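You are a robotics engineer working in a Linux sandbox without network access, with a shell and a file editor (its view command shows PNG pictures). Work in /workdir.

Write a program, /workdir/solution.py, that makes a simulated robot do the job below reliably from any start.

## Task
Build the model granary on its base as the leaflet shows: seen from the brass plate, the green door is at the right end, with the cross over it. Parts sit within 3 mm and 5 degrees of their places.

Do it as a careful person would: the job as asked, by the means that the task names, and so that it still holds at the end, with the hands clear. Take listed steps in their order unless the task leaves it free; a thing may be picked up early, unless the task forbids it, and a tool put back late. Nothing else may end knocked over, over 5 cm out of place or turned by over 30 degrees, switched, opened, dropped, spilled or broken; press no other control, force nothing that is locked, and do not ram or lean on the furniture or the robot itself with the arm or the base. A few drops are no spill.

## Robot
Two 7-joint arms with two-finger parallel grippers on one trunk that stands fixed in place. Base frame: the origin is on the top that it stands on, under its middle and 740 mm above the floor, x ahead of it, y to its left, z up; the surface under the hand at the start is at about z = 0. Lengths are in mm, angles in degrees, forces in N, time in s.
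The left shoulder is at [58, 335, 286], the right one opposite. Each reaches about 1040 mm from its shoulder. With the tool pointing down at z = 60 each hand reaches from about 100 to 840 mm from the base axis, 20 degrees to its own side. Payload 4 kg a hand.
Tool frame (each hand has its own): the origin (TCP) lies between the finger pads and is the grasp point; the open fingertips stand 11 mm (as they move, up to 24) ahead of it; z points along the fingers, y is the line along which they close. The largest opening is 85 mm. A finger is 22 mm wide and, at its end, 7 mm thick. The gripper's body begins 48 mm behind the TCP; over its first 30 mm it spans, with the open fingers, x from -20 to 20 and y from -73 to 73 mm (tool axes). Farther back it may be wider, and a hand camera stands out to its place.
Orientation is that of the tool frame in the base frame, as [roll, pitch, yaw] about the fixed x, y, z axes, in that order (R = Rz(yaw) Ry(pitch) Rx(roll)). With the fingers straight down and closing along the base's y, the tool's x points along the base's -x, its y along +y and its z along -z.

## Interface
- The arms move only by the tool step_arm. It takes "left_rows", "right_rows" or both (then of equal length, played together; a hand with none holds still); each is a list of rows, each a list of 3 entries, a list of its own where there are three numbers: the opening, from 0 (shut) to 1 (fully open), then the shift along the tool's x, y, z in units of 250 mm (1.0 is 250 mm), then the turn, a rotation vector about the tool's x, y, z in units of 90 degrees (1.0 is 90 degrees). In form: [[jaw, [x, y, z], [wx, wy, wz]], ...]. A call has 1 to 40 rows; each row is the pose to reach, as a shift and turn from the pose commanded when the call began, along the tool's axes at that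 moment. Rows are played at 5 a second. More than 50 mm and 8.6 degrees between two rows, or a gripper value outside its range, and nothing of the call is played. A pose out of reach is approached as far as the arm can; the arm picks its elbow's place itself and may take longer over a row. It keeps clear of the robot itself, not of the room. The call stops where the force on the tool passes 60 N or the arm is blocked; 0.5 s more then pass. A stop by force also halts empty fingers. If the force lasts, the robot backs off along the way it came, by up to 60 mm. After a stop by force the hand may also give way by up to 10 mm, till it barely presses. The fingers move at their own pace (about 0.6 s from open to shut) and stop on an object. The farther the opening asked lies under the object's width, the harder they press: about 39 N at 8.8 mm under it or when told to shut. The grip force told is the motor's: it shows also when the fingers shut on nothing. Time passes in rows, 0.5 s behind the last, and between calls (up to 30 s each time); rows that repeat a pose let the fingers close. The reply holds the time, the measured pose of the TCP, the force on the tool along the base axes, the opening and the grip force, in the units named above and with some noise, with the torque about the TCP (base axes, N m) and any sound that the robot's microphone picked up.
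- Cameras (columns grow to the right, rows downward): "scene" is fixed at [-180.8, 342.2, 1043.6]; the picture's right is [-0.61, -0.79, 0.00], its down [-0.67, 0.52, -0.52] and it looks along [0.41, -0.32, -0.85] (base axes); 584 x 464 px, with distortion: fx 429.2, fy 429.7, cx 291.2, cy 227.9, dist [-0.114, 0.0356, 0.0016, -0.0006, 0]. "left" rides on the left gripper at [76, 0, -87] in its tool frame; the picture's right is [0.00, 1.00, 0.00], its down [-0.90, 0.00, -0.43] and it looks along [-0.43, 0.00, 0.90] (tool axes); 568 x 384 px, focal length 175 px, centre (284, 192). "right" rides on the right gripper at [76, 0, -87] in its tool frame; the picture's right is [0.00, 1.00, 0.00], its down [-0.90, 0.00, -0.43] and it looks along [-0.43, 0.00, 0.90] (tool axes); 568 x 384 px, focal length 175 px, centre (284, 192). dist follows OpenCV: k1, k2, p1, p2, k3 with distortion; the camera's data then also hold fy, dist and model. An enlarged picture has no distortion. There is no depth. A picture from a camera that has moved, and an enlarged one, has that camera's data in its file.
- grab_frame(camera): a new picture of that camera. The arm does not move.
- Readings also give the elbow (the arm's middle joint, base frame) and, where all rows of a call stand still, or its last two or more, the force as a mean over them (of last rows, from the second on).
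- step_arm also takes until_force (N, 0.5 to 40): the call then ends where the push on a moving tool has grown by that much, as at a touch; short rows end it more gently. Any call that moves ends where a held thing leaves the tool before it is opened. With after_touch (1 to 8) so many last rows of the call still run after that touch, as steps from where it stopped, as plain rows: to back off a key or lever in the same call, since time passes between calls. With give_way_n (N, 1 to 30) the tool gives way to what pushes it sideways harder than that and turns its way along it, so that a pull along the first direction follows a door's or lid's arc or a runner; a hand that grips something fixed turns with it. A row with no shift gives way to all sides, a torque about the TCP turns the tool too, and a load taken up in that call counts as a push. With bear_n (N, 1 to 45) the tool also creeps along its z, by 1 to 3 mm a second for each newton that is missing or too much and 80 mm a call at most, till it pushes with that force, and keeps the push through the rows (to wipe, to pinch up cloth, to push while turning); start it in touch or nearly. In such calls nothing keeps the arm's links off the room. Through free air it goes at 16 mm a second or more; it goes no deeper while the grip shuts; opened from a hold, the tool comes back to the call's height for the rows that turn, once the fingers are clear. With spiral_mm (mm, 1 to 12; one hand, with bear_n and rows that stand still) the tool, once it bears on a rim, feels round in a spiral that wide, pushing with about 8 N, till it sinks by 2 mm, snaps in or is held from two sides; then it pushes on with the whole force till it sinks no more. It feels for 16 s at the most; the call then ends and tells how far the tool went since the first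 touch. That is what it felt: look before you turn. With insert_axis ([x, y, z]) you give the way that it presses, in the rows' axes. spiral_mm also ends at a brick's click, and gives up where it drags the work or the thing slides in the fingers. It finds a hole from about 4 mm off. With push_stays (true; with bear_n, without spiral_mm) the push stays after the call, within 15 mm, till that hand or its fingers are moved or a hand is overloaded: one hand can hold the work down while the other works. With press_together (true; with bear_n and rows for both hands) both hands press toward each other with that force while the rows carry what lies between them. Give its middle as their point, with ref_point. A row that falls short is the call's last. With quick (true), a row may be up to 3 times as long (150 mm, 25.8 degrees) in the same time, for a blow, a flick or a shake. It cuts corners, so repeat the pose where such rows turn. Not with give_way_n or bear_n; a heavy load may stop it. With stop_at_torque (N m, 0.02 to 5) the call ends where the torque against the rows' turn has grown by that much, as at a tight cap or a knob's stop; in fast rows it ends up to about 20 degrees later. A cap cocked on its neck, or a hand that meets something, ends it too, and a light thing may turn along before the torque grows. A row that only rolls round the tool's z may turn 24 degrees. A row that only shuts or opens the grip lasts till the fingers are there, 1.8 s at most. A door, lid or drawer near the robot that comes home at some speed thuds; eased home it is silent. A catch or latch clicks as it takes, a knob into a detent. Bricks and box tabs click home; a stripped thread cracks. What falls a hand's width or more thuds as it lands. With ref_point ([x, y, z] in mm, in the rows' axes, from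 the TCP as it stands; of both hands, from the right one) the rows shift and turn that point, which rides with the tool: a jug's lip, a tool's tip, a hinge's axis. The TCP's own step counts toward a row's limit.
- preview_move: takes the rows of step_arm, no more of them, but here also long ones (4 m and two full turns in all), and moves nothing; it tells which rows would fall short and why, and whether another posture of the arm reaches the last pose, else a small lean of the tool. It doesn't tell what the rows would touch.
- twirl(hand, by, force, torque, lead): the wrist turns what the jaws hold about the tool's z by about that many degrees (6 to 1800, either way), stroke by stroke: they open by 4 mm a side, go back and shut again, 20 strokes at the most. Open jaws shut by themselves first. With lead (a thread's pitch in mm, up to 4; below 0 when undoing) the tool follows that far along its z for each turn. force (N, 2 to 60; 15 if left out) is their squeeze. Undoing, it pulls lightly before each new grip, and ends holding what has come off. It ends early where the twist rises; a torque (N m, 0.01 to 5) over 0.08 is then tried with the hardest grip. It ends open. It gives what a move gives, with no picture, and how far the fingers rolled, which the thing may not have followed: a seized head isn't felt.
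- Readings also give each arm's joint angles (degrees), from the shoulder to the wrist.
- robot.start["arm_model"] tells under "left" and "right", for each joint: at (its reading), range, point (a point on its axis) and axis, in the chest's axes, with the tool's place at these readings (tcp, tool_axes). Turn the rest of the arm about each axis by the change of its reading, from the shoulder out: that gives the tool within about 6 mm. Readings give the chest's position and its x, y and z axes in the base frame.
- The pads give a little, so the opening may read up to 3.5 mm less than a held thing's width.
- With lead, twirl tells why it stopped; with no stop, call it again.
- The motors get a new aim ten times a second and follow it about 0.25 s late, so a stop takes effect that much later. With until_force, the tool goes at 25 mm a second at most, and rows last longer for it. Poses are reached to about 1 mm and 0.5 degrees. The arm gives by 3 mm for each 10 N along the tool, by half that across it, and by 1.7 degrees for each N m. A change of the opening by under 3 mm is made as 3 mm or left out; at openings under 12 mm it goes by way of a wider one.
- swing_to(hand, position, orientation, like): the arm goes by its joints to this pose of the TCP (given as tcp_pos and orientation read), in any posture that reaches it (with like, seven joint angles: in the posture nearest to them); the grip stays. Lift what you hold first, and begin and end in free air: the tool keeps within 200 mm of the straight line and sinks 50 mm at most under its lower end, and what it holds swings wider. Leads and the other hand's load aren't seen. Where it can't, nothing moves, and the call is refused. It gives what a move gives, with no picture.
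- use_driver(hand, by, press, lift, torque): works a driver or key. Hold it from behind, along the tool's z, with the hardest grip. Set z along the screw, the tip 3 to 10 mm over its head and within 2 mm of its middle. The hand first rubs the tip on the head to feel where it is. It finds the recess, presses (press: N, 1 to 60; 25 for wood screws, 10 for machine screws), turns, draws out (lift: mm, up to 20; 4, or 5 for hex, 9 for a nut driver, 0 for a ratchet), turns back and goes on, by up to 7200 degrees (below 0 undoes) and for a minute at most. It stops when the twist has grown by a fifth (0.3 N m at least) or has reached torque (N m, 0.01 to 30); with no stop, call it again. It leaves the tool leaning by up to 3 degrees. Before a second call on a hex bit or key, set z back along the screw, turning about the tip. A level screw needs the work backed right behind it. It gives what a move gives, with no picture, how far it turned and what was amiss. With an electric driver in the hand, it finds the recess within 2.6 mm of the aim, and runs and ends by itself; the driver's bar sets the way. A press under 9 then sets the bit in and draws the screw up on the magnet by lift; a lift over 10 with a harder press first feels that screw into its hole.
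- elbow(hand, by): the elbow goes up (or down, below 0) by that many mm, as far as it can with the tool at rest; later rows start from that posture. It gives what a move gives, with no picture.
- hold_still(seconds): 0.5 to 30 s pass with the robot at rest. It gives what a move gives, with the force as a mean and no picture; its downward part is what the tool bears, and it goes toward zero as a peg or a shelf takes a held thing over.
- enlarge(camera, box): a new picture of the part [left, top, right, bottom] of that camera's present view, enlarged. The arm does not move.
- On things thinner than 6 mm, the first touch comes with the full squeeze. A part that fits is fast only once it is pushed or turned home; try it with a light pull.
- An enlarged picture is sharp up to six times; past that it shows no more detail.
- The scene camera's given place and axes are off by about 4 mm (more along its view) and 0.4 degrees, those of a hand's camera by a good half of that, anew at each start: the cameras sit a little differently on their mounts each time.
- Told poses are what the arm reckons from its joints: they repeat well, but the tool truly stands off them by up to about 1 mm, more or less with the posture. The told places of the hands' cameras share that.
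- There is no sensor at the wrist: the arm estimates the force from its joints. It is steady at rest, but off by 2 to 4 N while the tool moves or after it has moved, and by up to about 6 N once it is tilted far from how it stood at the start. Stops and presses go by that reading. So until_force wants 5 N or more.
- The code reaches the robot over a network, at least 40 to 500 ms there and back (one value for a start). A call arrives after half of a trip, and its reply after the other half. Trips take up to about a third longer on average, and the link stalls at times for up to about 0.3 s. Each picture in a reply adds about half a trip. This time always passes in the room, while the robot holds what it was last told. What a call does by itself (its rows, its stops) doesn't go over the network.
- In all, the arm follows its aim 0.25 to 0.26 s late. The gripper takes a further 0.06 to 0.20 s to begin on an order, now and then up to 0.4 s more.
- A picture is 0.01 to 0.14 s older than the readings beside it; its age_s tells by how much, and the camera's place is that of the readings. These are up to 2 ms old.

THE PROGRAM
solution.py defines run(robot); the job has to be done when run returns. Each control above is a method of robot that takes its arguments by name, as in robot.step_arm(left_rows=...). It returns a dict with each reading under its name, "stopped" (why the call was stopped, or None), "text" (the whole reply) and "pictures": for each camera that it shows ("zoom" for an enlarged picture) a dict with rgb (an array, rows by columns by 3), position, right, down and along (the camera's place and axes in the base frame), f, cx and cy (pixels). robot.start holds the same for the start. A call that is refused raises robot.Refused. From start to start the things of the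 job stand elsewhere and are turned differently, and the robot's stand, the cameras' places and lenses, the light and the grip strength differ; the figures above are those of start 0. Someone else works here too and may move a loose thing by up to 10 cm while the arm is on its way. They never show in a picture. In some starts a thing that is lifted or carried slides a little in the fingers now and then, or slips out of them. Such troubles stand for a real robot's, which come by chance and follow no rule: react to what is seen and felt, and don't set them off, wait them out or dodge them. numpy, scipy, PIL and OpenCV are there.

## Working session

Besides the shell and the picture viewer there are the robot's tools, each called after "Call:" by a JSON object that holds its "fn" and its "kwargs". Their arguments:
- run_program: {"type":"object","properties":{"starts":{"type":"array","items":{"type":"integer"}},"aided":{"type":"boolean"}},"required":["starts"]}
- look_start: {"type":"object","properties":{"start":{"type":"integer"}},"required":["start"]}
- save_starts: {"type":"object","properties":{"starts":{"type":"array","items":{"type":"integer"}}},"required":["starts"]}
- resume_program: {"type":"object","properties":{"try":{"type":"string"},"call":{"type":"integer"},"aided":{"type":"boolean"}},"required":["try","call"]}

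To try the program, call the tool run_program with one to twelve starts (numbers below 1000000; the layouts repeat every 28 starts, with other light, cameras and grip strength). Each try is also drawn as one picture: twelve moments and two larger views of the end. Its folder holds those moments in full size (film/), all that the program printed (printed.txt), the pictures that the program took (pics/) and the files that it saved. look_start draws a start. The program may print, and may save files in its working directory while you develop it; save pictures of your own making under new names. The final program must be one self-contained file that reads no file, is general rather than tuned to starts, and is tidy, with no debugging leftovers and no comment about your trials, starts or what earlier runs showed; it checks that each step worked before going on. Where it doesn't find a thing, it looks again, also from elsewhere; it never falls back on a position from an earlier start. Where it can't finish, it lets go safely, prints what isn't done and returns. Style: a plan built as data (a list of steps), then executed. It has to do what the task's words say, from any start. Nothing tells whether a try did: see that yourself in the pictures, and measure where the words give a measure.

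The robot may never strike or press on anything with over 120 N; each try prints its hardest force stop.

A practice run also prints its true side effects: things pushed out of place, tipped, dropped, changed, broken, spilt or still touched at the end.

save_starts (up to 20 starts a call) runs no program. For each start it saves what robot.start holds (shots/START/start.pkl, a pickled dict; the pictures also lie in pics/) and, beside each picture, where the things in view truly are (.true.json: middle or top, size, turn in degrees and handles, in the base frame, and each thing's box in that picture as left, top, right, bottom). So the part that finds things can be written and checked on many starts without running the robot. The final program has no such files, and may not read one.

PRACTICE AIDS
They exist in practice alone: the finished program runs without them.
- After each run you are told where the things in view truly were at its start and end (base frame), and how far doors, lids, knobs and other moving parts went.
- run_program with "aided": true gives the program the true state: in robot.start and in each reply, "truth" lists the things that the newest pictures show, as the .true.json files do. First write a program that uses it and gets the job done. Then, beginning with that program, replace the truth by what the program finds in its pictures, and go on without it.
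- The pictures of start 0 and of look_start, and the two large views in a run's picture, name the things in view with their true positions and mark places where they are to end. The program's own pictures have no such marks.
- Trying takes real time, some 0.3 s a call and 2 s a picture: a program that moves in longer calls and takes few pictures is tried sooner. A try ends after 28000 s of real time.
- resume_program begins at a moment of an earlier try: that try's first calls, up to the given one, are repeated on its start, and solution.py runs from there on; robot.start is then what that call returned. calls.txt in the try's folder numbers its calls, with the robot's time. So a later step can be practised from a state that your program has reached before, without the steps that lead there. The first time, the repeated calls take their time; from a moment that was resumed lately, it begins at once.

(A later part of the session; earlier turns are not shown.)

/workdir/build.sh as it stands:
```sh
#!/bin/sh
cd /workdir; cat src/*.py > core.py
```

```bash
cd /workdir && cat src/k_build.py; cat inj.py; cat devlog.py | head -80; cat e10.py
```

```text
# ---------------------------------------------------------------- handling parts

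PLAIN_SIGHT = 0.4
TOUCH = 7.0


def surroundings(body, margin):
    """The corners of a box round a body."""
    corners = body.shape.corners
    return carry(body.pose, box(*zip(corners.min(0) - margin, corners.max(0) + margin)))


def nearest_alike(kind, pose, other):
    """Of the turns of a pose that look alike, the one nearest to another pose."""
    return min(pose @ kind.symmetries, key=lambda alike: apart(alike, other)[1])


def slid(start, end):
    """The pose reached by sliding on a level top from one pose toward another."""
    return nudge(start, offset(start, end) * [1, 1, 0, 0, 0, 1])


def swung(arm, angle):
    """The held part's pose after a swing round the pads."""
    return arm.pose @ PADS @ turn(y=angle) @ inverse(PADS) @ arm.held


class Hands:
    """Measures, takes, passes and sets down parts, each time by sight and then by feel."""

    def __init__(self, cell):
        self.cell = cell

    def measure(self, thing, views, wide, fine, *guesses):
        """Correct a thing's pose from the views, beginning where it was and at any other guesses.
        A built thing keeps its pose if it is hidden, or if searches for it have twice led back to the same doubt."""
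        arms = self.cell.arms
        others = self.cell.bodies(thing, *(arm.load for arm in arms)) + [body for arm in arms if arm.waits for body in arm.bodies()]
        fits = [fit(Body(thing.shape, pose), views, others, freedom(wide), freedom(fine)) for pose in (thing.pose, *guesses)]
        found = max(fits, key=lambda one: one.support + 0.03 * (one is fits[0]))
        doubt = bareness(Body(thing.shape, found.pose), views, [gable.body for gable in self.cell.of_kind(DOOR_GABLE)])
        if found.support - doubt >= PLAIN_SIGHT and found.count >= 12:
            self.cell.relocate(thing, found.pose if thing.place is None else slid(thing.place, found.pose))
            thing.doubts = 0
        elif thing.place is None or found.count >= 12 and thing.doubts < 2:
            thing.doubts += 1
            raise Lost(thing)

    def measure_loose(self, thing, views, ends_free=True):
        """Measure a thing that is to be taken.  Slats and tiles are easily mistaken for ends, so a wall goes by its rack if it can."""
        steps = (-12, -6, 6, 12) if thing.kind in (WALL, ROOF) and ends_free else ()
        guesses = [thing.pose @ shift(x) for x in steps]
        guesses += [swung(arm, angle) for arm in self.cell.arms if arm.load is thing for angle in range(-70, 71, 10)]
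        if thing.kind is WALL and thing.carrier:
            self.measure_loose(thing.carrier, views)
            self.measure(thing, views, (1.2, 1.2, 1.5, 0, 0, 0.5), (1, 1, 1.5, 0, 0, 1))
        elif plumb(thing.pose):
            self.measure(thing, views, (5, 5, 2, 0, 0, 15 if thing.kind.small else 3), (3, 3, 1.5, 0, 0, 5), *guesses)
        else:
            self.measure(thing, views, (5, 5, 3, *[10 if thing.kind.small else 4] * 3), (3, 3, 1.5, 5, 5, 5), *guesses)
            thing.pose = thing.kind.settled(thing.pose)

    def sight_whole(self, arm, touched):
        """Fit the held part in one picture: it may well have slid down, but it seldom swings round the pads."""
        shape, pose, pads = arm.load.shape, arm.pose @ arm.held, arm.pose @ PADS
        slide = np.r_[unit(UP - arm.pose[2, 1] * arm.pose[:3, 1]), 0.0, 0.0, 0.0]
        view = arm.photograph(np.vstack([surroundings(Body(shape, pose), 6.0) - drop * slide[:3] for drop in (0.0, 8.0)]))
        view.screens = view.screens[:2]

        def slid_down(drop):
            wide = np.column_stack([7 * slide, freedom((2.5, 0.7, 1, 0, 0, 0), pads)])
            fine = np.column_stack([2 * slide, freedom((0.5, 0.5, 0.3, 0.5, 0.15, 0.5), pads)])
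            return fit(Body(shape, nudge(pose, -drop * slide)), [view], [], wide, fine)

        def swung_by(angle, wide=(4, 0.7, 5, 1, 8, 1)):
            start = swung(arm, angle)
            return fit(Body(shape, start), [view], [], *(freedom(slack, pads, (pads - start)[:3, 3]) for slack in (wide, (2, 0.5, 2, 1, 3, 1))))

        found = slid_down(0)
        guesses = [(0.06, slid_down, 10), (0.1, slid_down, 20), (0.15, swung_by, 0, (1.5, 1, 1.5, 3.5, 2, 3.5))]
        for lead, guess, *amounts in guesses + [(0.2, swung_by, angle) for angle in (0, 13, -13, 26, -26)]:
            if found.support + lead < 0.95:
                other = guess(*amounts)
                if other.support > found.support + (lead if found.support >= PLAIN_SIGHT else lead / 2):
                    found = other
        return self.tell_side(found, view) if arm.load.kind is CAPSTONE and not touched else found, view

    def tell_side(self, found, view):
        """A capstone's rim looks the same either way up: see on which side its hole fits better."""
        poses = found.pose, found.pose @ shift(z=RIM) @ turn(x=180.0)
        same, flipped = (fit(Body(CAPSTONE.shape, pose), [view], [], freedom((2, 2, 2, 4, 4, 4)), freedom((2, 2, 2, 3, 3, 3))) for pose in poses)
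        return flipped if flipped.support > max(same.support, PLAIN_SIGHT) + 0.05 else found

    def sight_edge(self, arm, touched):
        """Fit a wall that is held edge-on in close-ups.  It may have slid; it has hardly tipped unless it was touched or hangs off its middle."""
        pose, pads, whole = arm.pose @ arm.held, arm.pose @ PADS, arm.view_from(arm.pose)
        points = np.vstack([edge_points(Body(WALL.shape, pose), whole, [], 2.0)[0], carry(arm.pose, oblong(22, 6, 24))])
        rows = whole.project(points)[:, 1]
        bands = [points[(rows >= top) & (rows < bottom)] for top, bottom in itertools.pairwise(np.linspace(rows.min(), 220.0, 4))]
        views = [arm.photograph(np.vstack([band + 8.0 * UP, band - 12.0 * UP]), margin=6.0) for band in bands if len(band)]
        for view in views:
            view.screens = view.screens[:2]

        def fitted(start, wide, fine=(0.7, 0.5, 10, 0.2, 10, 0.5)):
            return fit(Body(WALL.shape, start), views, [], *(freedom(slack, start, (pads - start)[:3, 3]) for slack in (wide, fine)))

        slid_down = fitted(pose, (0.7, 0.7, 10, 0, 0, 0), (0.7, 0.5, 6, 0.2, 0.1, 0.5))
        tipped = fitted(pose, (0.7, 0.7, 0, 0, 12, 0), (0.7, 0.5, 0.2, 0.2, 6, 0.5))
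        lead = 0.005 if touched or abs((inverse(pose) @ pads)[0, 3]) > 10.0 else 0.06
        found = tipped if tipped.support > slid_down.support + lead else slid_down
        starts = [found.pose] + [swung(arm, angle) for angle in (12, -12, 24, -24, 36, -36) if found.support < 0.7]
        both = max((fitted(start, (0.7, 0.7, 4, 0, 6, 0)) for start in starts), key=lambda one: one.support)
        return both if both.support > found.support + 0.04 else found, views[0]

    def measure_load(self, arm, touched=False):
        """Correct how the held part sits in the fingers; returns a picture of it."""
        part = arm.load
        found, view = (self.sight_edge if part.kind is WALL and arm.width < 10.0 else self.sight_whole)(arm, touched)
        as_expected = apart(found.pose, arm.pose @ arm.held)[0] < 1.5
        if found.support + 0.1 * as_expected < PLAIN_SIGHT:
            part.unwanted = True
            raise Trouble(f"the {part.kind.name} does not sit in the fingers as it should")
        arm.held, part.pose = inverse(arm.pose) @ found.pose, found.pose
        return view

    def tell_tenon(self, arm, view):
        """The pinnacle looks the same from four sides but for its tenon: see which way that stands out against the table."""
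        part = arm.load
        masks = [view.silhouette([Body(part.shape, part.pose @ turn(z=yaw))]) for yaw in (0.0, 90.0)]
        votes = [(50.0 - paints(view)[..., 0])[ndimage.binary_erosion(one & ~other)].sum() for one, other in (masks, masks[::-1])]
        if votes[1] > votes[0]:
            arm.held = arm.held @ turn(z=90.0)
            part.pose = arm.pose @ arm.held

    def vantages(self, arm, hover, things, region):
        """Free poses beside the hover; first those from which the camera sees most of the things' edges within a region, lengthwise and across."""
        obstacles, low, high = self.cell.obstacles(arm), region.min(0), region.max(0)

        def merit(pose):
            view, seen = arm.view_from(pose), 0.0
            for thing in things:
                points, stretch = edge_points(thing.body, view, self.cell.bodies(thing, arm.load), 5.0)
                inside = ((points > low) & (points < high)).all(1)
                sizes = inside * np.linalg.norm(stretch, axis=1) / np.linalg.norm(points - view.eye, axis=1)
                across = unit(np.cross(stretch, points - view.eye))[:, :2]
                seen += abs(np.linalg.det(sizes * across.T @ across)) ** 0.25
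            return seen / np.sqrt(1.0 + arm.postures([pose])[0][0])

        ways = itertools.product((50.0, 120.0, 190.0) if (high - low).max() > 200.0 else (50.0,), range(0, 360, 45), (15.0, 50.0))
        poses = sorted((shift(*carry(turn(z=heading), [far, 0.0, lift])) @ hover for far, heading, lift in ways), key=merit, reverse=True)
        return (pose for pose in poses if self.cell.room(arm, pose, arm.hand(pose, arm.width), obstacles, 14.0) >= 14.0)

    def side_view(self, arm, hover, things, region, *onward):
        """A picture of a region from beside the hover, in a list that is empty if the arm gets to no such place."""
        poses = itertools.islice(self.vantages(arm, hover, things, region), 3)
        return [arm.photograph(region)] if any(self.cell.follow_route(arm, pose, list(onward)) for pose in poses) else []

    def approach(self, arm, tool, way, things, region):
        """Go to the start of a way to a pose by a second point of view; returns the pictures of a region from both."""
        hover = shift(*way) @ tool
        self.cell.give_way(arm)
        views = self.side_view(arm, hover, things, region, hover, tool)
        self.cell.travel(arm, hover, tool)
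        return views + [arm.photograph(region)]

    def two_views(self, arm, things, region):
        """Pictures of a region from where the hand is, and from beside there."""
        return [arm.photograph(region), *self.side_view(arm, arm.aim, things, region)]

    def descend(self, arm, tool, step, vias=()):
        """Go to a pose by feel, straight or by way of others; returns how far short of it a touch ended the move."""
        path = [pose for leg in itertools.pairwise([arm.aim, *vias, tool]) for pose in between(*leg, step)]
        return apart(arm.pose, tool)[0] if arm.follow(path, until_force=TOUCH) else 0.0

    def reach_for(self, thing, hold):
        """Bring the open hand up to a thing, and measure that."""
        arm = hold.arm
        depth = engagement(thing.body, hold.tool, hold.grasp.width, hold.exit)
        arm.set_jaw(hold.grasp.width + GAP)
        views = self.approach(arm, hold.tool, (max(depth, 0.0) + HOVER) * hold.exit, [thing], surroundings(thing.body, 18.0))
        self.measure_loose(thing, views, hold.site.rise < 30.0)
        thing.pose = nearest_alike(thing.kind, thing.pose, hold.site.pose)

    def shut_on(self, thing, hold):
        """Bring the open fingers round a thing by feel, shut them, and see by the opening that they have it."""
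        arm, width, tool = hold.arm, hold.grasp.width, thing.pose @ inverse(hold.site.pose) @ hold.tool
        depth = engagement(thing.body, tool, width, hold.exit)
        hover = shift(*(depth + HOVER) * hold.exit) @ tool
        arm.home_in(shift(*(depth + 6.0) * hold.exit) @ tool, 15.0)
        if self.descend(arm, tool, 5.0) > 2.0:
            arm.move(hover, 15.0)
            arm.shunned.append(tool)
            raise Lost(thing, "is not clear for the fingers")
        missed = offset(np.eye(4), inverse(tool) @ arm.pose)[:3] * [1, 0, 1]
        arm.set_jaw(width - 10.0)
        if abs(arm.width - width) > 4.0:
            arm.set_jaw(max(width, arm.width) + GAP)
            arm.move(hover, 15.0)
            raise Lost(thing)
        arm.load, arm.grasp = thing, hold.grasp
        arm.held = inverse(tool @ shift(*missed)) @ thing.pose

    def release(self, arm, thing, exit_=UP):
        """Let go, and draw the fingers clear."""
        arm.load = None
        arm.set_jaw(arm.grasp.width + GAP)
        arm.move(shift(*(engagement(thing.body, arm.aim, arm.width, exit_) + HOVER) * exit_) @ arm.aim, 12.0)

    def pick(self, part, hold):
        arm = hold.arm
        self.reach_for(part, hold)
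        self.shut_on(part, hold)
        part.carrier = None
        arm.move(shift(z=max(hold.site.rise, 8.0)) @ arm.aim, 4.0)
        arm.move(shift(*(HOVER if hold.exit is UP else 2 * HOVER) * hold.exit) @ arm.aim, 12.0)
        view = self.measure_load(arm)
        if part.kind is PINNACLE:
            self.tell_tenon(arm, view)

    def hand_over(self, part, giver, taker):
        """Hold the part out, and let go once the other hand has it."""
        self.cell.travel(giver.arm, giver.tool)
        part.pose, giver.arm.waits = giver.site.pose, True
        try:
            self.reach_for(part, taker)
            giver.arm.held = inverse(giver.arm.pose) @ part.pose
            self.target(part, giver.site)
            self.shut_on(part, taker)
            self.release(giver.arm, part, giver.exit)
        finally:
            giver.arm.waits = False
            part.unwanted |= part.doubts >= 2
        self.measure_load(taker.arm)

    def target(self, part, site):
        """The pose at a site for a part that is held over it; one that has turned in the fingers needs its move planned anew."""
        target = nearest_alike(part.kind, site.pose, part.pose)
        if apart(target, part.pose)[1] > 12.0:
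            raise Trouble(f"the {part.kind.name} has turned in the fingers")
        return target

    def set_down(self, part, hold):
        """Lower the held part on to the table."""
        arm = hold.arm
        self.cell.travel(arm, shift(*HOVER * (hold.exit + 0.3 * UP)) @ hold.tool, hold.tool)
        with contextlib.suppress(Trouble):
            self.measure_load(arm)
        target = self.target(part, hold.site)
        if not self.descend(arm, shift(z=6.0) @ target @ inverse(arm.held), 4.0):
            self.descend(arm, shift(z=-1.0) @ target @ inverse(arm.held), 1.2)
        self.release(arm, part, hold.exit)
        part.pose, part.unwanted = target, False

    def goes_in(self, arm, target, height, step, vias=()):
        """Lower the held part by feel to a height over its place; tells whether it got there, or nearly."""
        part = arm.load
        if self.descend(arm, shift(z=height) @ target @ inverse(arm.held), step, vias) > 3.0 or height > 0.0:
            with contextlib.suppress(Trouble):
                self.measure_load(arm, touched=True)
        error = offset(shift(z=height) @ target, part.pose)
        return error[2] < 6.0 and np.linalg.norm(error[3:5]) < 3.5

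    def insert(self, arm, site, vias):
        """Lower the held part into its place and let go; a small one that meets a rim feels round for its hole."""
        part = arm.load
        self.measure_load(arm)
        target = self.target(part, site)
        first, *vias = (shift(*site.pose[:3, :3] @ via) @ target @ inverse(arm.held) for via in vias or [(site.rise + 3.0) * UP])
        arm.home_in(first)
        entered = self.goes_in(arm, target, max(site.rise - 14.0, -0.3), 1.2, vias)
        if not entered and part.kind.small:
            arm.follow([arm.aim] * 2, bear_n=8.0, spiral_mm=2.5, insert_axis=(-UP @ arm.aim[:3, :3]).tolist())
            entered = self.goes_in(arm, slid(target, part.pose), -0.3, 1.2)
        elif entered and site.rise > 14.0:
            entered = self.goes_in(arm, target, -0.3, 2.5)
        if not entered:
            arm.move(shift(z=site.rise + HOVER + target[2, 3] - part.pose[2, 3]) @ arm.aim, 8.0)
            part.refusals += 1
            part.unwanted |= part.refusals % (4 if part.kind is PINNACLE else 2) == 0
            if part.kind is PINNACLE and part.refusals % 2 == 0:
                arm.held = arm.held @ turn(z=90.0)
            raise Trouble(f"the {part.kind.name} does not go in")
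        part.unwanted = False
        self.release(arm, part)

    def sits_true(self, arm, part, place):
        """Whether a part is seen to sit level and right down in its place."""
        self.measure(part, self.two_views(arm, [part], surroundings(part.body, 15.0)), (3, 3, 3, 3, 3, 3), (2, 2, 1, 1, 1, 2), place)
        part.pose = nearest_alike(part.kind, part.pose, place)
        error = offset(place, part.pose)
        return max(np.linalg.norm(error[:2]), abs(error[2]), np.linalg.norm(error[3:5])) < 4.0

    def slide(self, rack, leg):
        """Slide a rack a little way over the table."""
        arm = leg.pick.arm
        self.reach_for(rack, leg.pick)
        self.shut_on(rack, leg.pick)
        arm.load, rack.shifted = None, True
        move = offset(arm.aim, shift(z=0.5) @ slid(rack.pose, leg.put.site.pose) @ inverse(arm.held))
        arm.follow([nudge(arm.aim, move * share) for share in np.linspace(0.0, 1.0, 20)], until_force=20.0)
        self.cell.relocate(rack, slid(rack.pose, arm.pose @ arm.held))
        self.release(arm, rack, leg.put.exit)
        self.measure(rack, self.two_views(arm, [rack], surroundings(rack.body, 20.0)), (12, 12, 0, 0, 0, 8), (3, 3, 0, 0, 0, 3))

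    def push(self, part, leg):
        """Push a lying part along with the shut fingers, and look where it has got to."""
        arm = leg.pick.arm
        arm.set_jaw(0.0)
        self.cell.travel(arm, shift(z=2 * HOVER) @ leg.pick.tool, leg.pick.tool, leg.put.tool)
        if not self.descend(arm, leg.pick.tool, 4.0):
            self.descend(arm, leg.put.tool, 5.0)
            part.pose = shift(*(arm.pose - leg.pick.tool)[:2, 3]) @ part.pose
        arm.move(shift(*2 * HOVER * UP - 5.0 * unit((leg.put.tool - leg.pick.tool)[:3, 3])) @ arm.aim, 12.0)
        self.cell.search(part)

    def put_aside(self, part, added=()):
        """Set the held part on the open table, clear also of some added bodies."""
        leg = Planner(self.cell, part, added=added).aside()
        if leg is None:
            raise Trouble(f"there is no place for the {part.kind.name}")
        self.set_down(part, leg.put)

    def withdraw(self):
        """Put down whatever a hand still holds, and take both hands clear."""
        for arm in sorted(self.cell.arms, key=lambda arm: arm.load is None):
            with contextlib.suppress(Trouble):
                if arm.load:
                    self.put_aside(arm.load)
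            with contextlib.suppress(Trouble):
                if arm.load:
                    self.descend(arm, shift(z=-lowest(arm.load.body)) @ arm.aim, 4.0)
                    self.release(arm, arm.load)
            with contextlib.suppress(Trouble):
                self.cell.park(arm)



# ---- dev only: forced drops
import random, hashlib
CHANCE = dict(pillar=.1, capstone=.12, floor=.4, wall=.4, roof=.4, cross=.5, pinnacle=.5, **{'door gable': .4, 'plain gable': .4})
class Dropper:
    def __init__(s, r):
        s.r, s.start, s.Refused, s.left = r, r.start, r.Refused, {}
        s.dice = random.Random(hashlib.md5(r.start['pictures']['scene']['rgb'][::50, ::50].tobytes()).hexdigest()); s.done = set()
        def picked(h, r_, part, hold):
            s.left[hold.arm.name] = None
            if id(part) not in s.done and s.dice.random() < CHANCE[part.kind.name]: s.left[hold.arm.name] = s.dice.uniform(5, 420)
            s.done.add(id(part))
        wrap_method(Hands, 'pick', None, picked)
    def __getattr__(s, n): return getattr(s.r, n)
    def step_arm(s, **k):
        for arm in ARMS:
            rows = k.get(arm.name + '_rows')
            if rows and arm.load and s.left.get(arm.name) and len(k) == 1:
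                way = np.cumsum(np.linalg.norm(np.diff([[0, 0, 0]] + [r[1] for r in rows], axis=0), axis=1)) * 250
                if way[-1] < s.left[arm.name]: s.left[arm.name] -= way[-1]; continue
                n = int(np.searchsorted(way, s.left[arm.name])); s.left[arm.name] = None; wide = min(1, (arm.width + 7) / 85)
                rows = rows[:n + 2]; log('   FORCED DROP')
                s.r.step_arm(**{arm.name + '_rows': rows[:n] + [[wide, *r[1:]] for r in rows[n:] + rows[-1:]]}); CALLS[0] += 1
                rep = s.r.step_arm(**{arm.name + '_rows': [[rows[0][0], [0, 0, 0], [0, 0, 0]]]})
                if rep[arm.name + '_gripper_width'] < arm.width - 3: rep['stopped'] = 'the held thing left the tool'
                else: rep['stopped'] = 'caught again'
                return rep
        return s.r.step_arm(**k)
_plain = run
def run(robot): _plain(Dropper(robot))


# ---- dev only
import pickle, time, sys, os, traceback, base64, zlib
np.set_printoptions(precision=2, suppress=True, linewidth=200)
KINDS = {k.name: k for k in list(globals().values()) if isinstance(k, Kind)}
SHAPES = {id(k.shape): k.name for k in KINDS.values()}
ARMS, CALLS, NOW, SAVE, TRUTH = [], [0], [0.0], [True], []
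_print, SUMMARY = print, []
def log(*a):
    with open('log.txt', 'a') as f: _print('[%d %.0fs]' % (CALLS[0], NOW[0]), *a, file=f)
def print(*a):
    log('PRINT', *a); SUMMARY.append('%d:' % CALLS[0] + ' '.join(map(str, a)).replace('the ', '')[:60])
class Spy:
    def __init__(s, r):
        s.r, s.start, s.Refused = r, r.start, r.Refused
    def __getattr__(s, n):
        def call(**k):
            CALLS[0] += 1
            rep = getattr(s.r, n)(**k)
            NOW[0] = rep.get('time', NOW[0])
            if rep.get('stopped') or 'sound' in rep.get('text', ''):
                log('  ', n, 'STOP', (rep.get('stopped') or '')[:110], [l for l in rep['text'].split('\n') if 'sound' in l])
            if k.get('bear_n'): log('   BEAR', {a: b for a, b in rep.items() if not a.startswith(('left_', 'right_', 'chest')) and a not in ('text', 'pictures', 'truth', 'time')})
            if n == 'preview_move' and any('short' in a for a in rep): log('   preview', rep['text'][:260].replace('\n', ' | '))
            with open('replies.txt', 'a') as f: _print('#%d' % CALLS[0], n, {a: (len(b) if a.endswith('rows') else b) for a, b in k.items()}, rep.get('text'), file=f)
            s.last = rep
            for t in rep.get('truth') or ():
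                if 'centre' in t: TRUTH.append((CALLS[0], t))
            return rep
        return call
def viewdict(v):
    return dict(jpg=cv2.imencode('.png', v.rgb)[1], pose=v.told, focus=v.focus, centre=v.centre, mount=inverse(v.told) @ v.pose, tint=v.tint, **getattr(v, 'extra', {}))
_enlarge = Arm.enlarge
def enlarge(self, box_):
    before = self.pose
    v = _enlarge(self, box_)
    v.extra = dict(hand=self.name, tool=self.pose, width=self.width, arms=[(a.pose, a.elbow, a.width) for a in ARMS], n=CALLS[0],
                   load=self.load and (self.load.kind.name, self.held), before=before)
    if SAVE[0]:
        os.makedirs('views', exist_ok=True); pickle.dump(viewdict(v), open('views/%04d.pkl' % CALLS[0], 'wb'))
    return v
Arm.enlarge = enlarge
_init = Arm.__init__
def init(self, *a):
    _init(self, *a); ARMS.append(self)
Arm.__init__ = init
FITS = []
_fit = fit
def fit(body, views, others, wide, fine):
    f = _fit(body, views, others, wide, fine)
    if len(views) <= 3 and sys._getframe(1).f_code.co_name not in ('recognise', 'review', 'hunt'):
        FITS.append(dict(kind=SHAPES.get(id(body.shape)), prior=body.pose, pose=f.pose, views=[v.extra['n'] for v in views], wide=wide, fine=fine, support=f.support,
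                         others=[(SHAPES[id(b.shape)], b.pose) for b in others if id(b.shape) in SHAPES], who=sys._getframe(1).f_code.co_name, screens=[len(v.screens) for v in views]))
        log('   fit#%d' % (len(FITS) - 1), FITS[-1]['who'], FITS[-1]['kind'], 'moved', offset(body.pose, f.pose), 'su %.2f n %d' % (f.support, f.count))
        pickle.dump(FITS, open('fits.pkl', 'wb'))
    return f
def wrap_method(cls, name, before=None, after=None):
    old = getattr(cls, name)
    def new(self, *a, **k):
        if before: before(self, *a, **k)
        r = old(self, *a, **k)
        if after: after(self, r, *a, **k)
        return r
    setattr(cls, name, new)
def tilt_of(p): return np.degrees(np.arccos(np.clip(-p[2, 2], -1, 1)))
wrap_method(Hands, 'reach_for', lambda s, part, h: log(' pick', part.kind.name, part.pose[:3, 3], h.arm.name, 'cost %.1f tilt %.0f width %.1f rise %.0f' % (h.cost, tilt_of(h.tool), h.grasp.width, h.site.rise), 'exit', h.exit))
wrap_method(Hands, 'set_down', lambda s, part, h: log(' set_down', part.kind.name, h.site.pose[:3, 3], 'up', h.site.pose[:3, 2], 'cost %.1f tilt %.0f' % (h.cost, tilt_of(h.tool))))
wrap_method(Hands, 'hand_over', lambda s, part, g, t: log(' hand_over', part.kind.name, g.arm.name, g.tool[:3, 3], g.tool[:3, 2], t.tool[:3, 2]))
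wrap_method(Hands, 'slide', lambda s, rack, leg: log(' slide', rack.kind.name, offset(rack.pose, leg.put.site.pose)), lambda s, r, rack, leg: log(' slid, left', offset(rack.pose, leg.put.site.pose)))
wrap_method(Builder, 'clear_way', None, lambda s, r, part: log(' clear_way', part.kind.name, [t.kind.name for t in s.cell.things if t.unwanted]))
wrap_method(Hands, 'descend', None, lambda s, r, arm, tool, step, *a: log('   descend short %.1f' % r, 'err', offset(tool, arm.pose), 'F', arm.force))
wrap_method(Arm, 'set_jaw', None, lambda s, r, w: log('   jaw %.1f -> %.1f %.0fN' % (w, s.width, s.squeeze), 'F', s.force) if s.squeeze > 5 else None)
wrap_method(Builder, 'seat', None, lambda s, r, part, hold, step: log(' placed', step.name, 'off', offset(s.site(step).pose, part.pose), 'in base', (inverse(s.built['base'].pose) @ part.pose)[:3, 3]))
wrap_method(Arm, 'home_in', None, lambda s, r, goal, *a: log('   home_in err', offset(goal, s.pose)))
wrap_method(Arm, 'watch_load', lambda s, stopped: log('   SLIP', s.load.kind.name, 'at', (s.pose @ s.held)[:3, 3], 'width %.1f' % s.width) if s.load and (s.width < s.grasp.width - 4 or 'left the tool' in (stopped or '')) else None)
wrap_method(Cell, 'search', lambda s, t: log(' search', t.kind.name, t.pose[:3, 3]), lambda s, r, t: log(' found', t.kind.name, t.pose[:3, 3], 'up', t.pose[:3, 2], 'lost', [t.kind.name for t in s.things if t.lost]))
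for m in ('put', 'make_room'): wrap_method(Builder, m, lambda s, step: (keep(s, step.name), log('STEP', step.name)))
wrap_method(Builder, 'recover', lambda s, thing: keep(s, 'recover'))
def snapshot(b):
_run = run
def run(robot):
    robot=Spy(robot); pickle.dump(robot.start,open('start.pkl','wb')); B=[]
    wrap_method(Builder,'survey',lambda b,s: B.append(b),lambda b,r,s: log('missing',[t.kind.name for t in b.cell.things if t.lost],[offset(np.eye(4),a.mount) for a in b.cell.arms]))
    try: _run(robot)
    except Exception: print('CRASH'); log(traceback.format_exc())
    keep(B[0],'end'); _print('built',len(B[0].built)-1,'t %.0f'%NOW[0],' | '.join(dict.fromkeys(s.replace('slipped out of fingers','slip') for s in SUMMARY))[-600:])
```

```bash
cd /workdir && sh build.sh && cp core.py solution.py && python3 -c "import solution" && grep -n -i "debug\|dev only\|start [0-9]\|trial\|open(\|pickle\|truth" solution.py; awk 'length>150' solution.py | wc -l
```

```text
555:    """The best pose within the moves spanned by the columns of axes, by random trials on a blurred edge score."""
570:        trials = dice.uniform(-share, share, (4000, axes.shape[1]))
571:        trials[0] = 0.0
573:            places = np.clip(trials.astype(np.float32) @ levers.T + (reach + 1.5), 0, 2 * reach + 2).astype(int)
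574:            scores = merit.ravel()[places + rows].mean(1) * (1.0 - 0.05 * (trials ** 2).mean(1))
575:            best = trials[np.argsort(-scores)[:20]]
576:            trials = np.vstack([best, best.repeat(40, 0) + dice.normal(0, spread * share, (800, axes.shape[1]))])
1131:            trial = Rotation.from_rotvec(2.0 * steps[0]) * spins, middles + shape.radius * steps[1]
1132:            score = scores(*trial)
1134:            spins, middles = Rotation.from_quat(np.where(better, trial[0].as_quat(), spins.as_quat())), np.where(better, trial[1], middles)
1770:                if all(self.in_the_open(hold, Body(self.kind.shape, poses[k])) for hold in (put, take)):
1774:    def in_the_open(self, hold, body):
8
```

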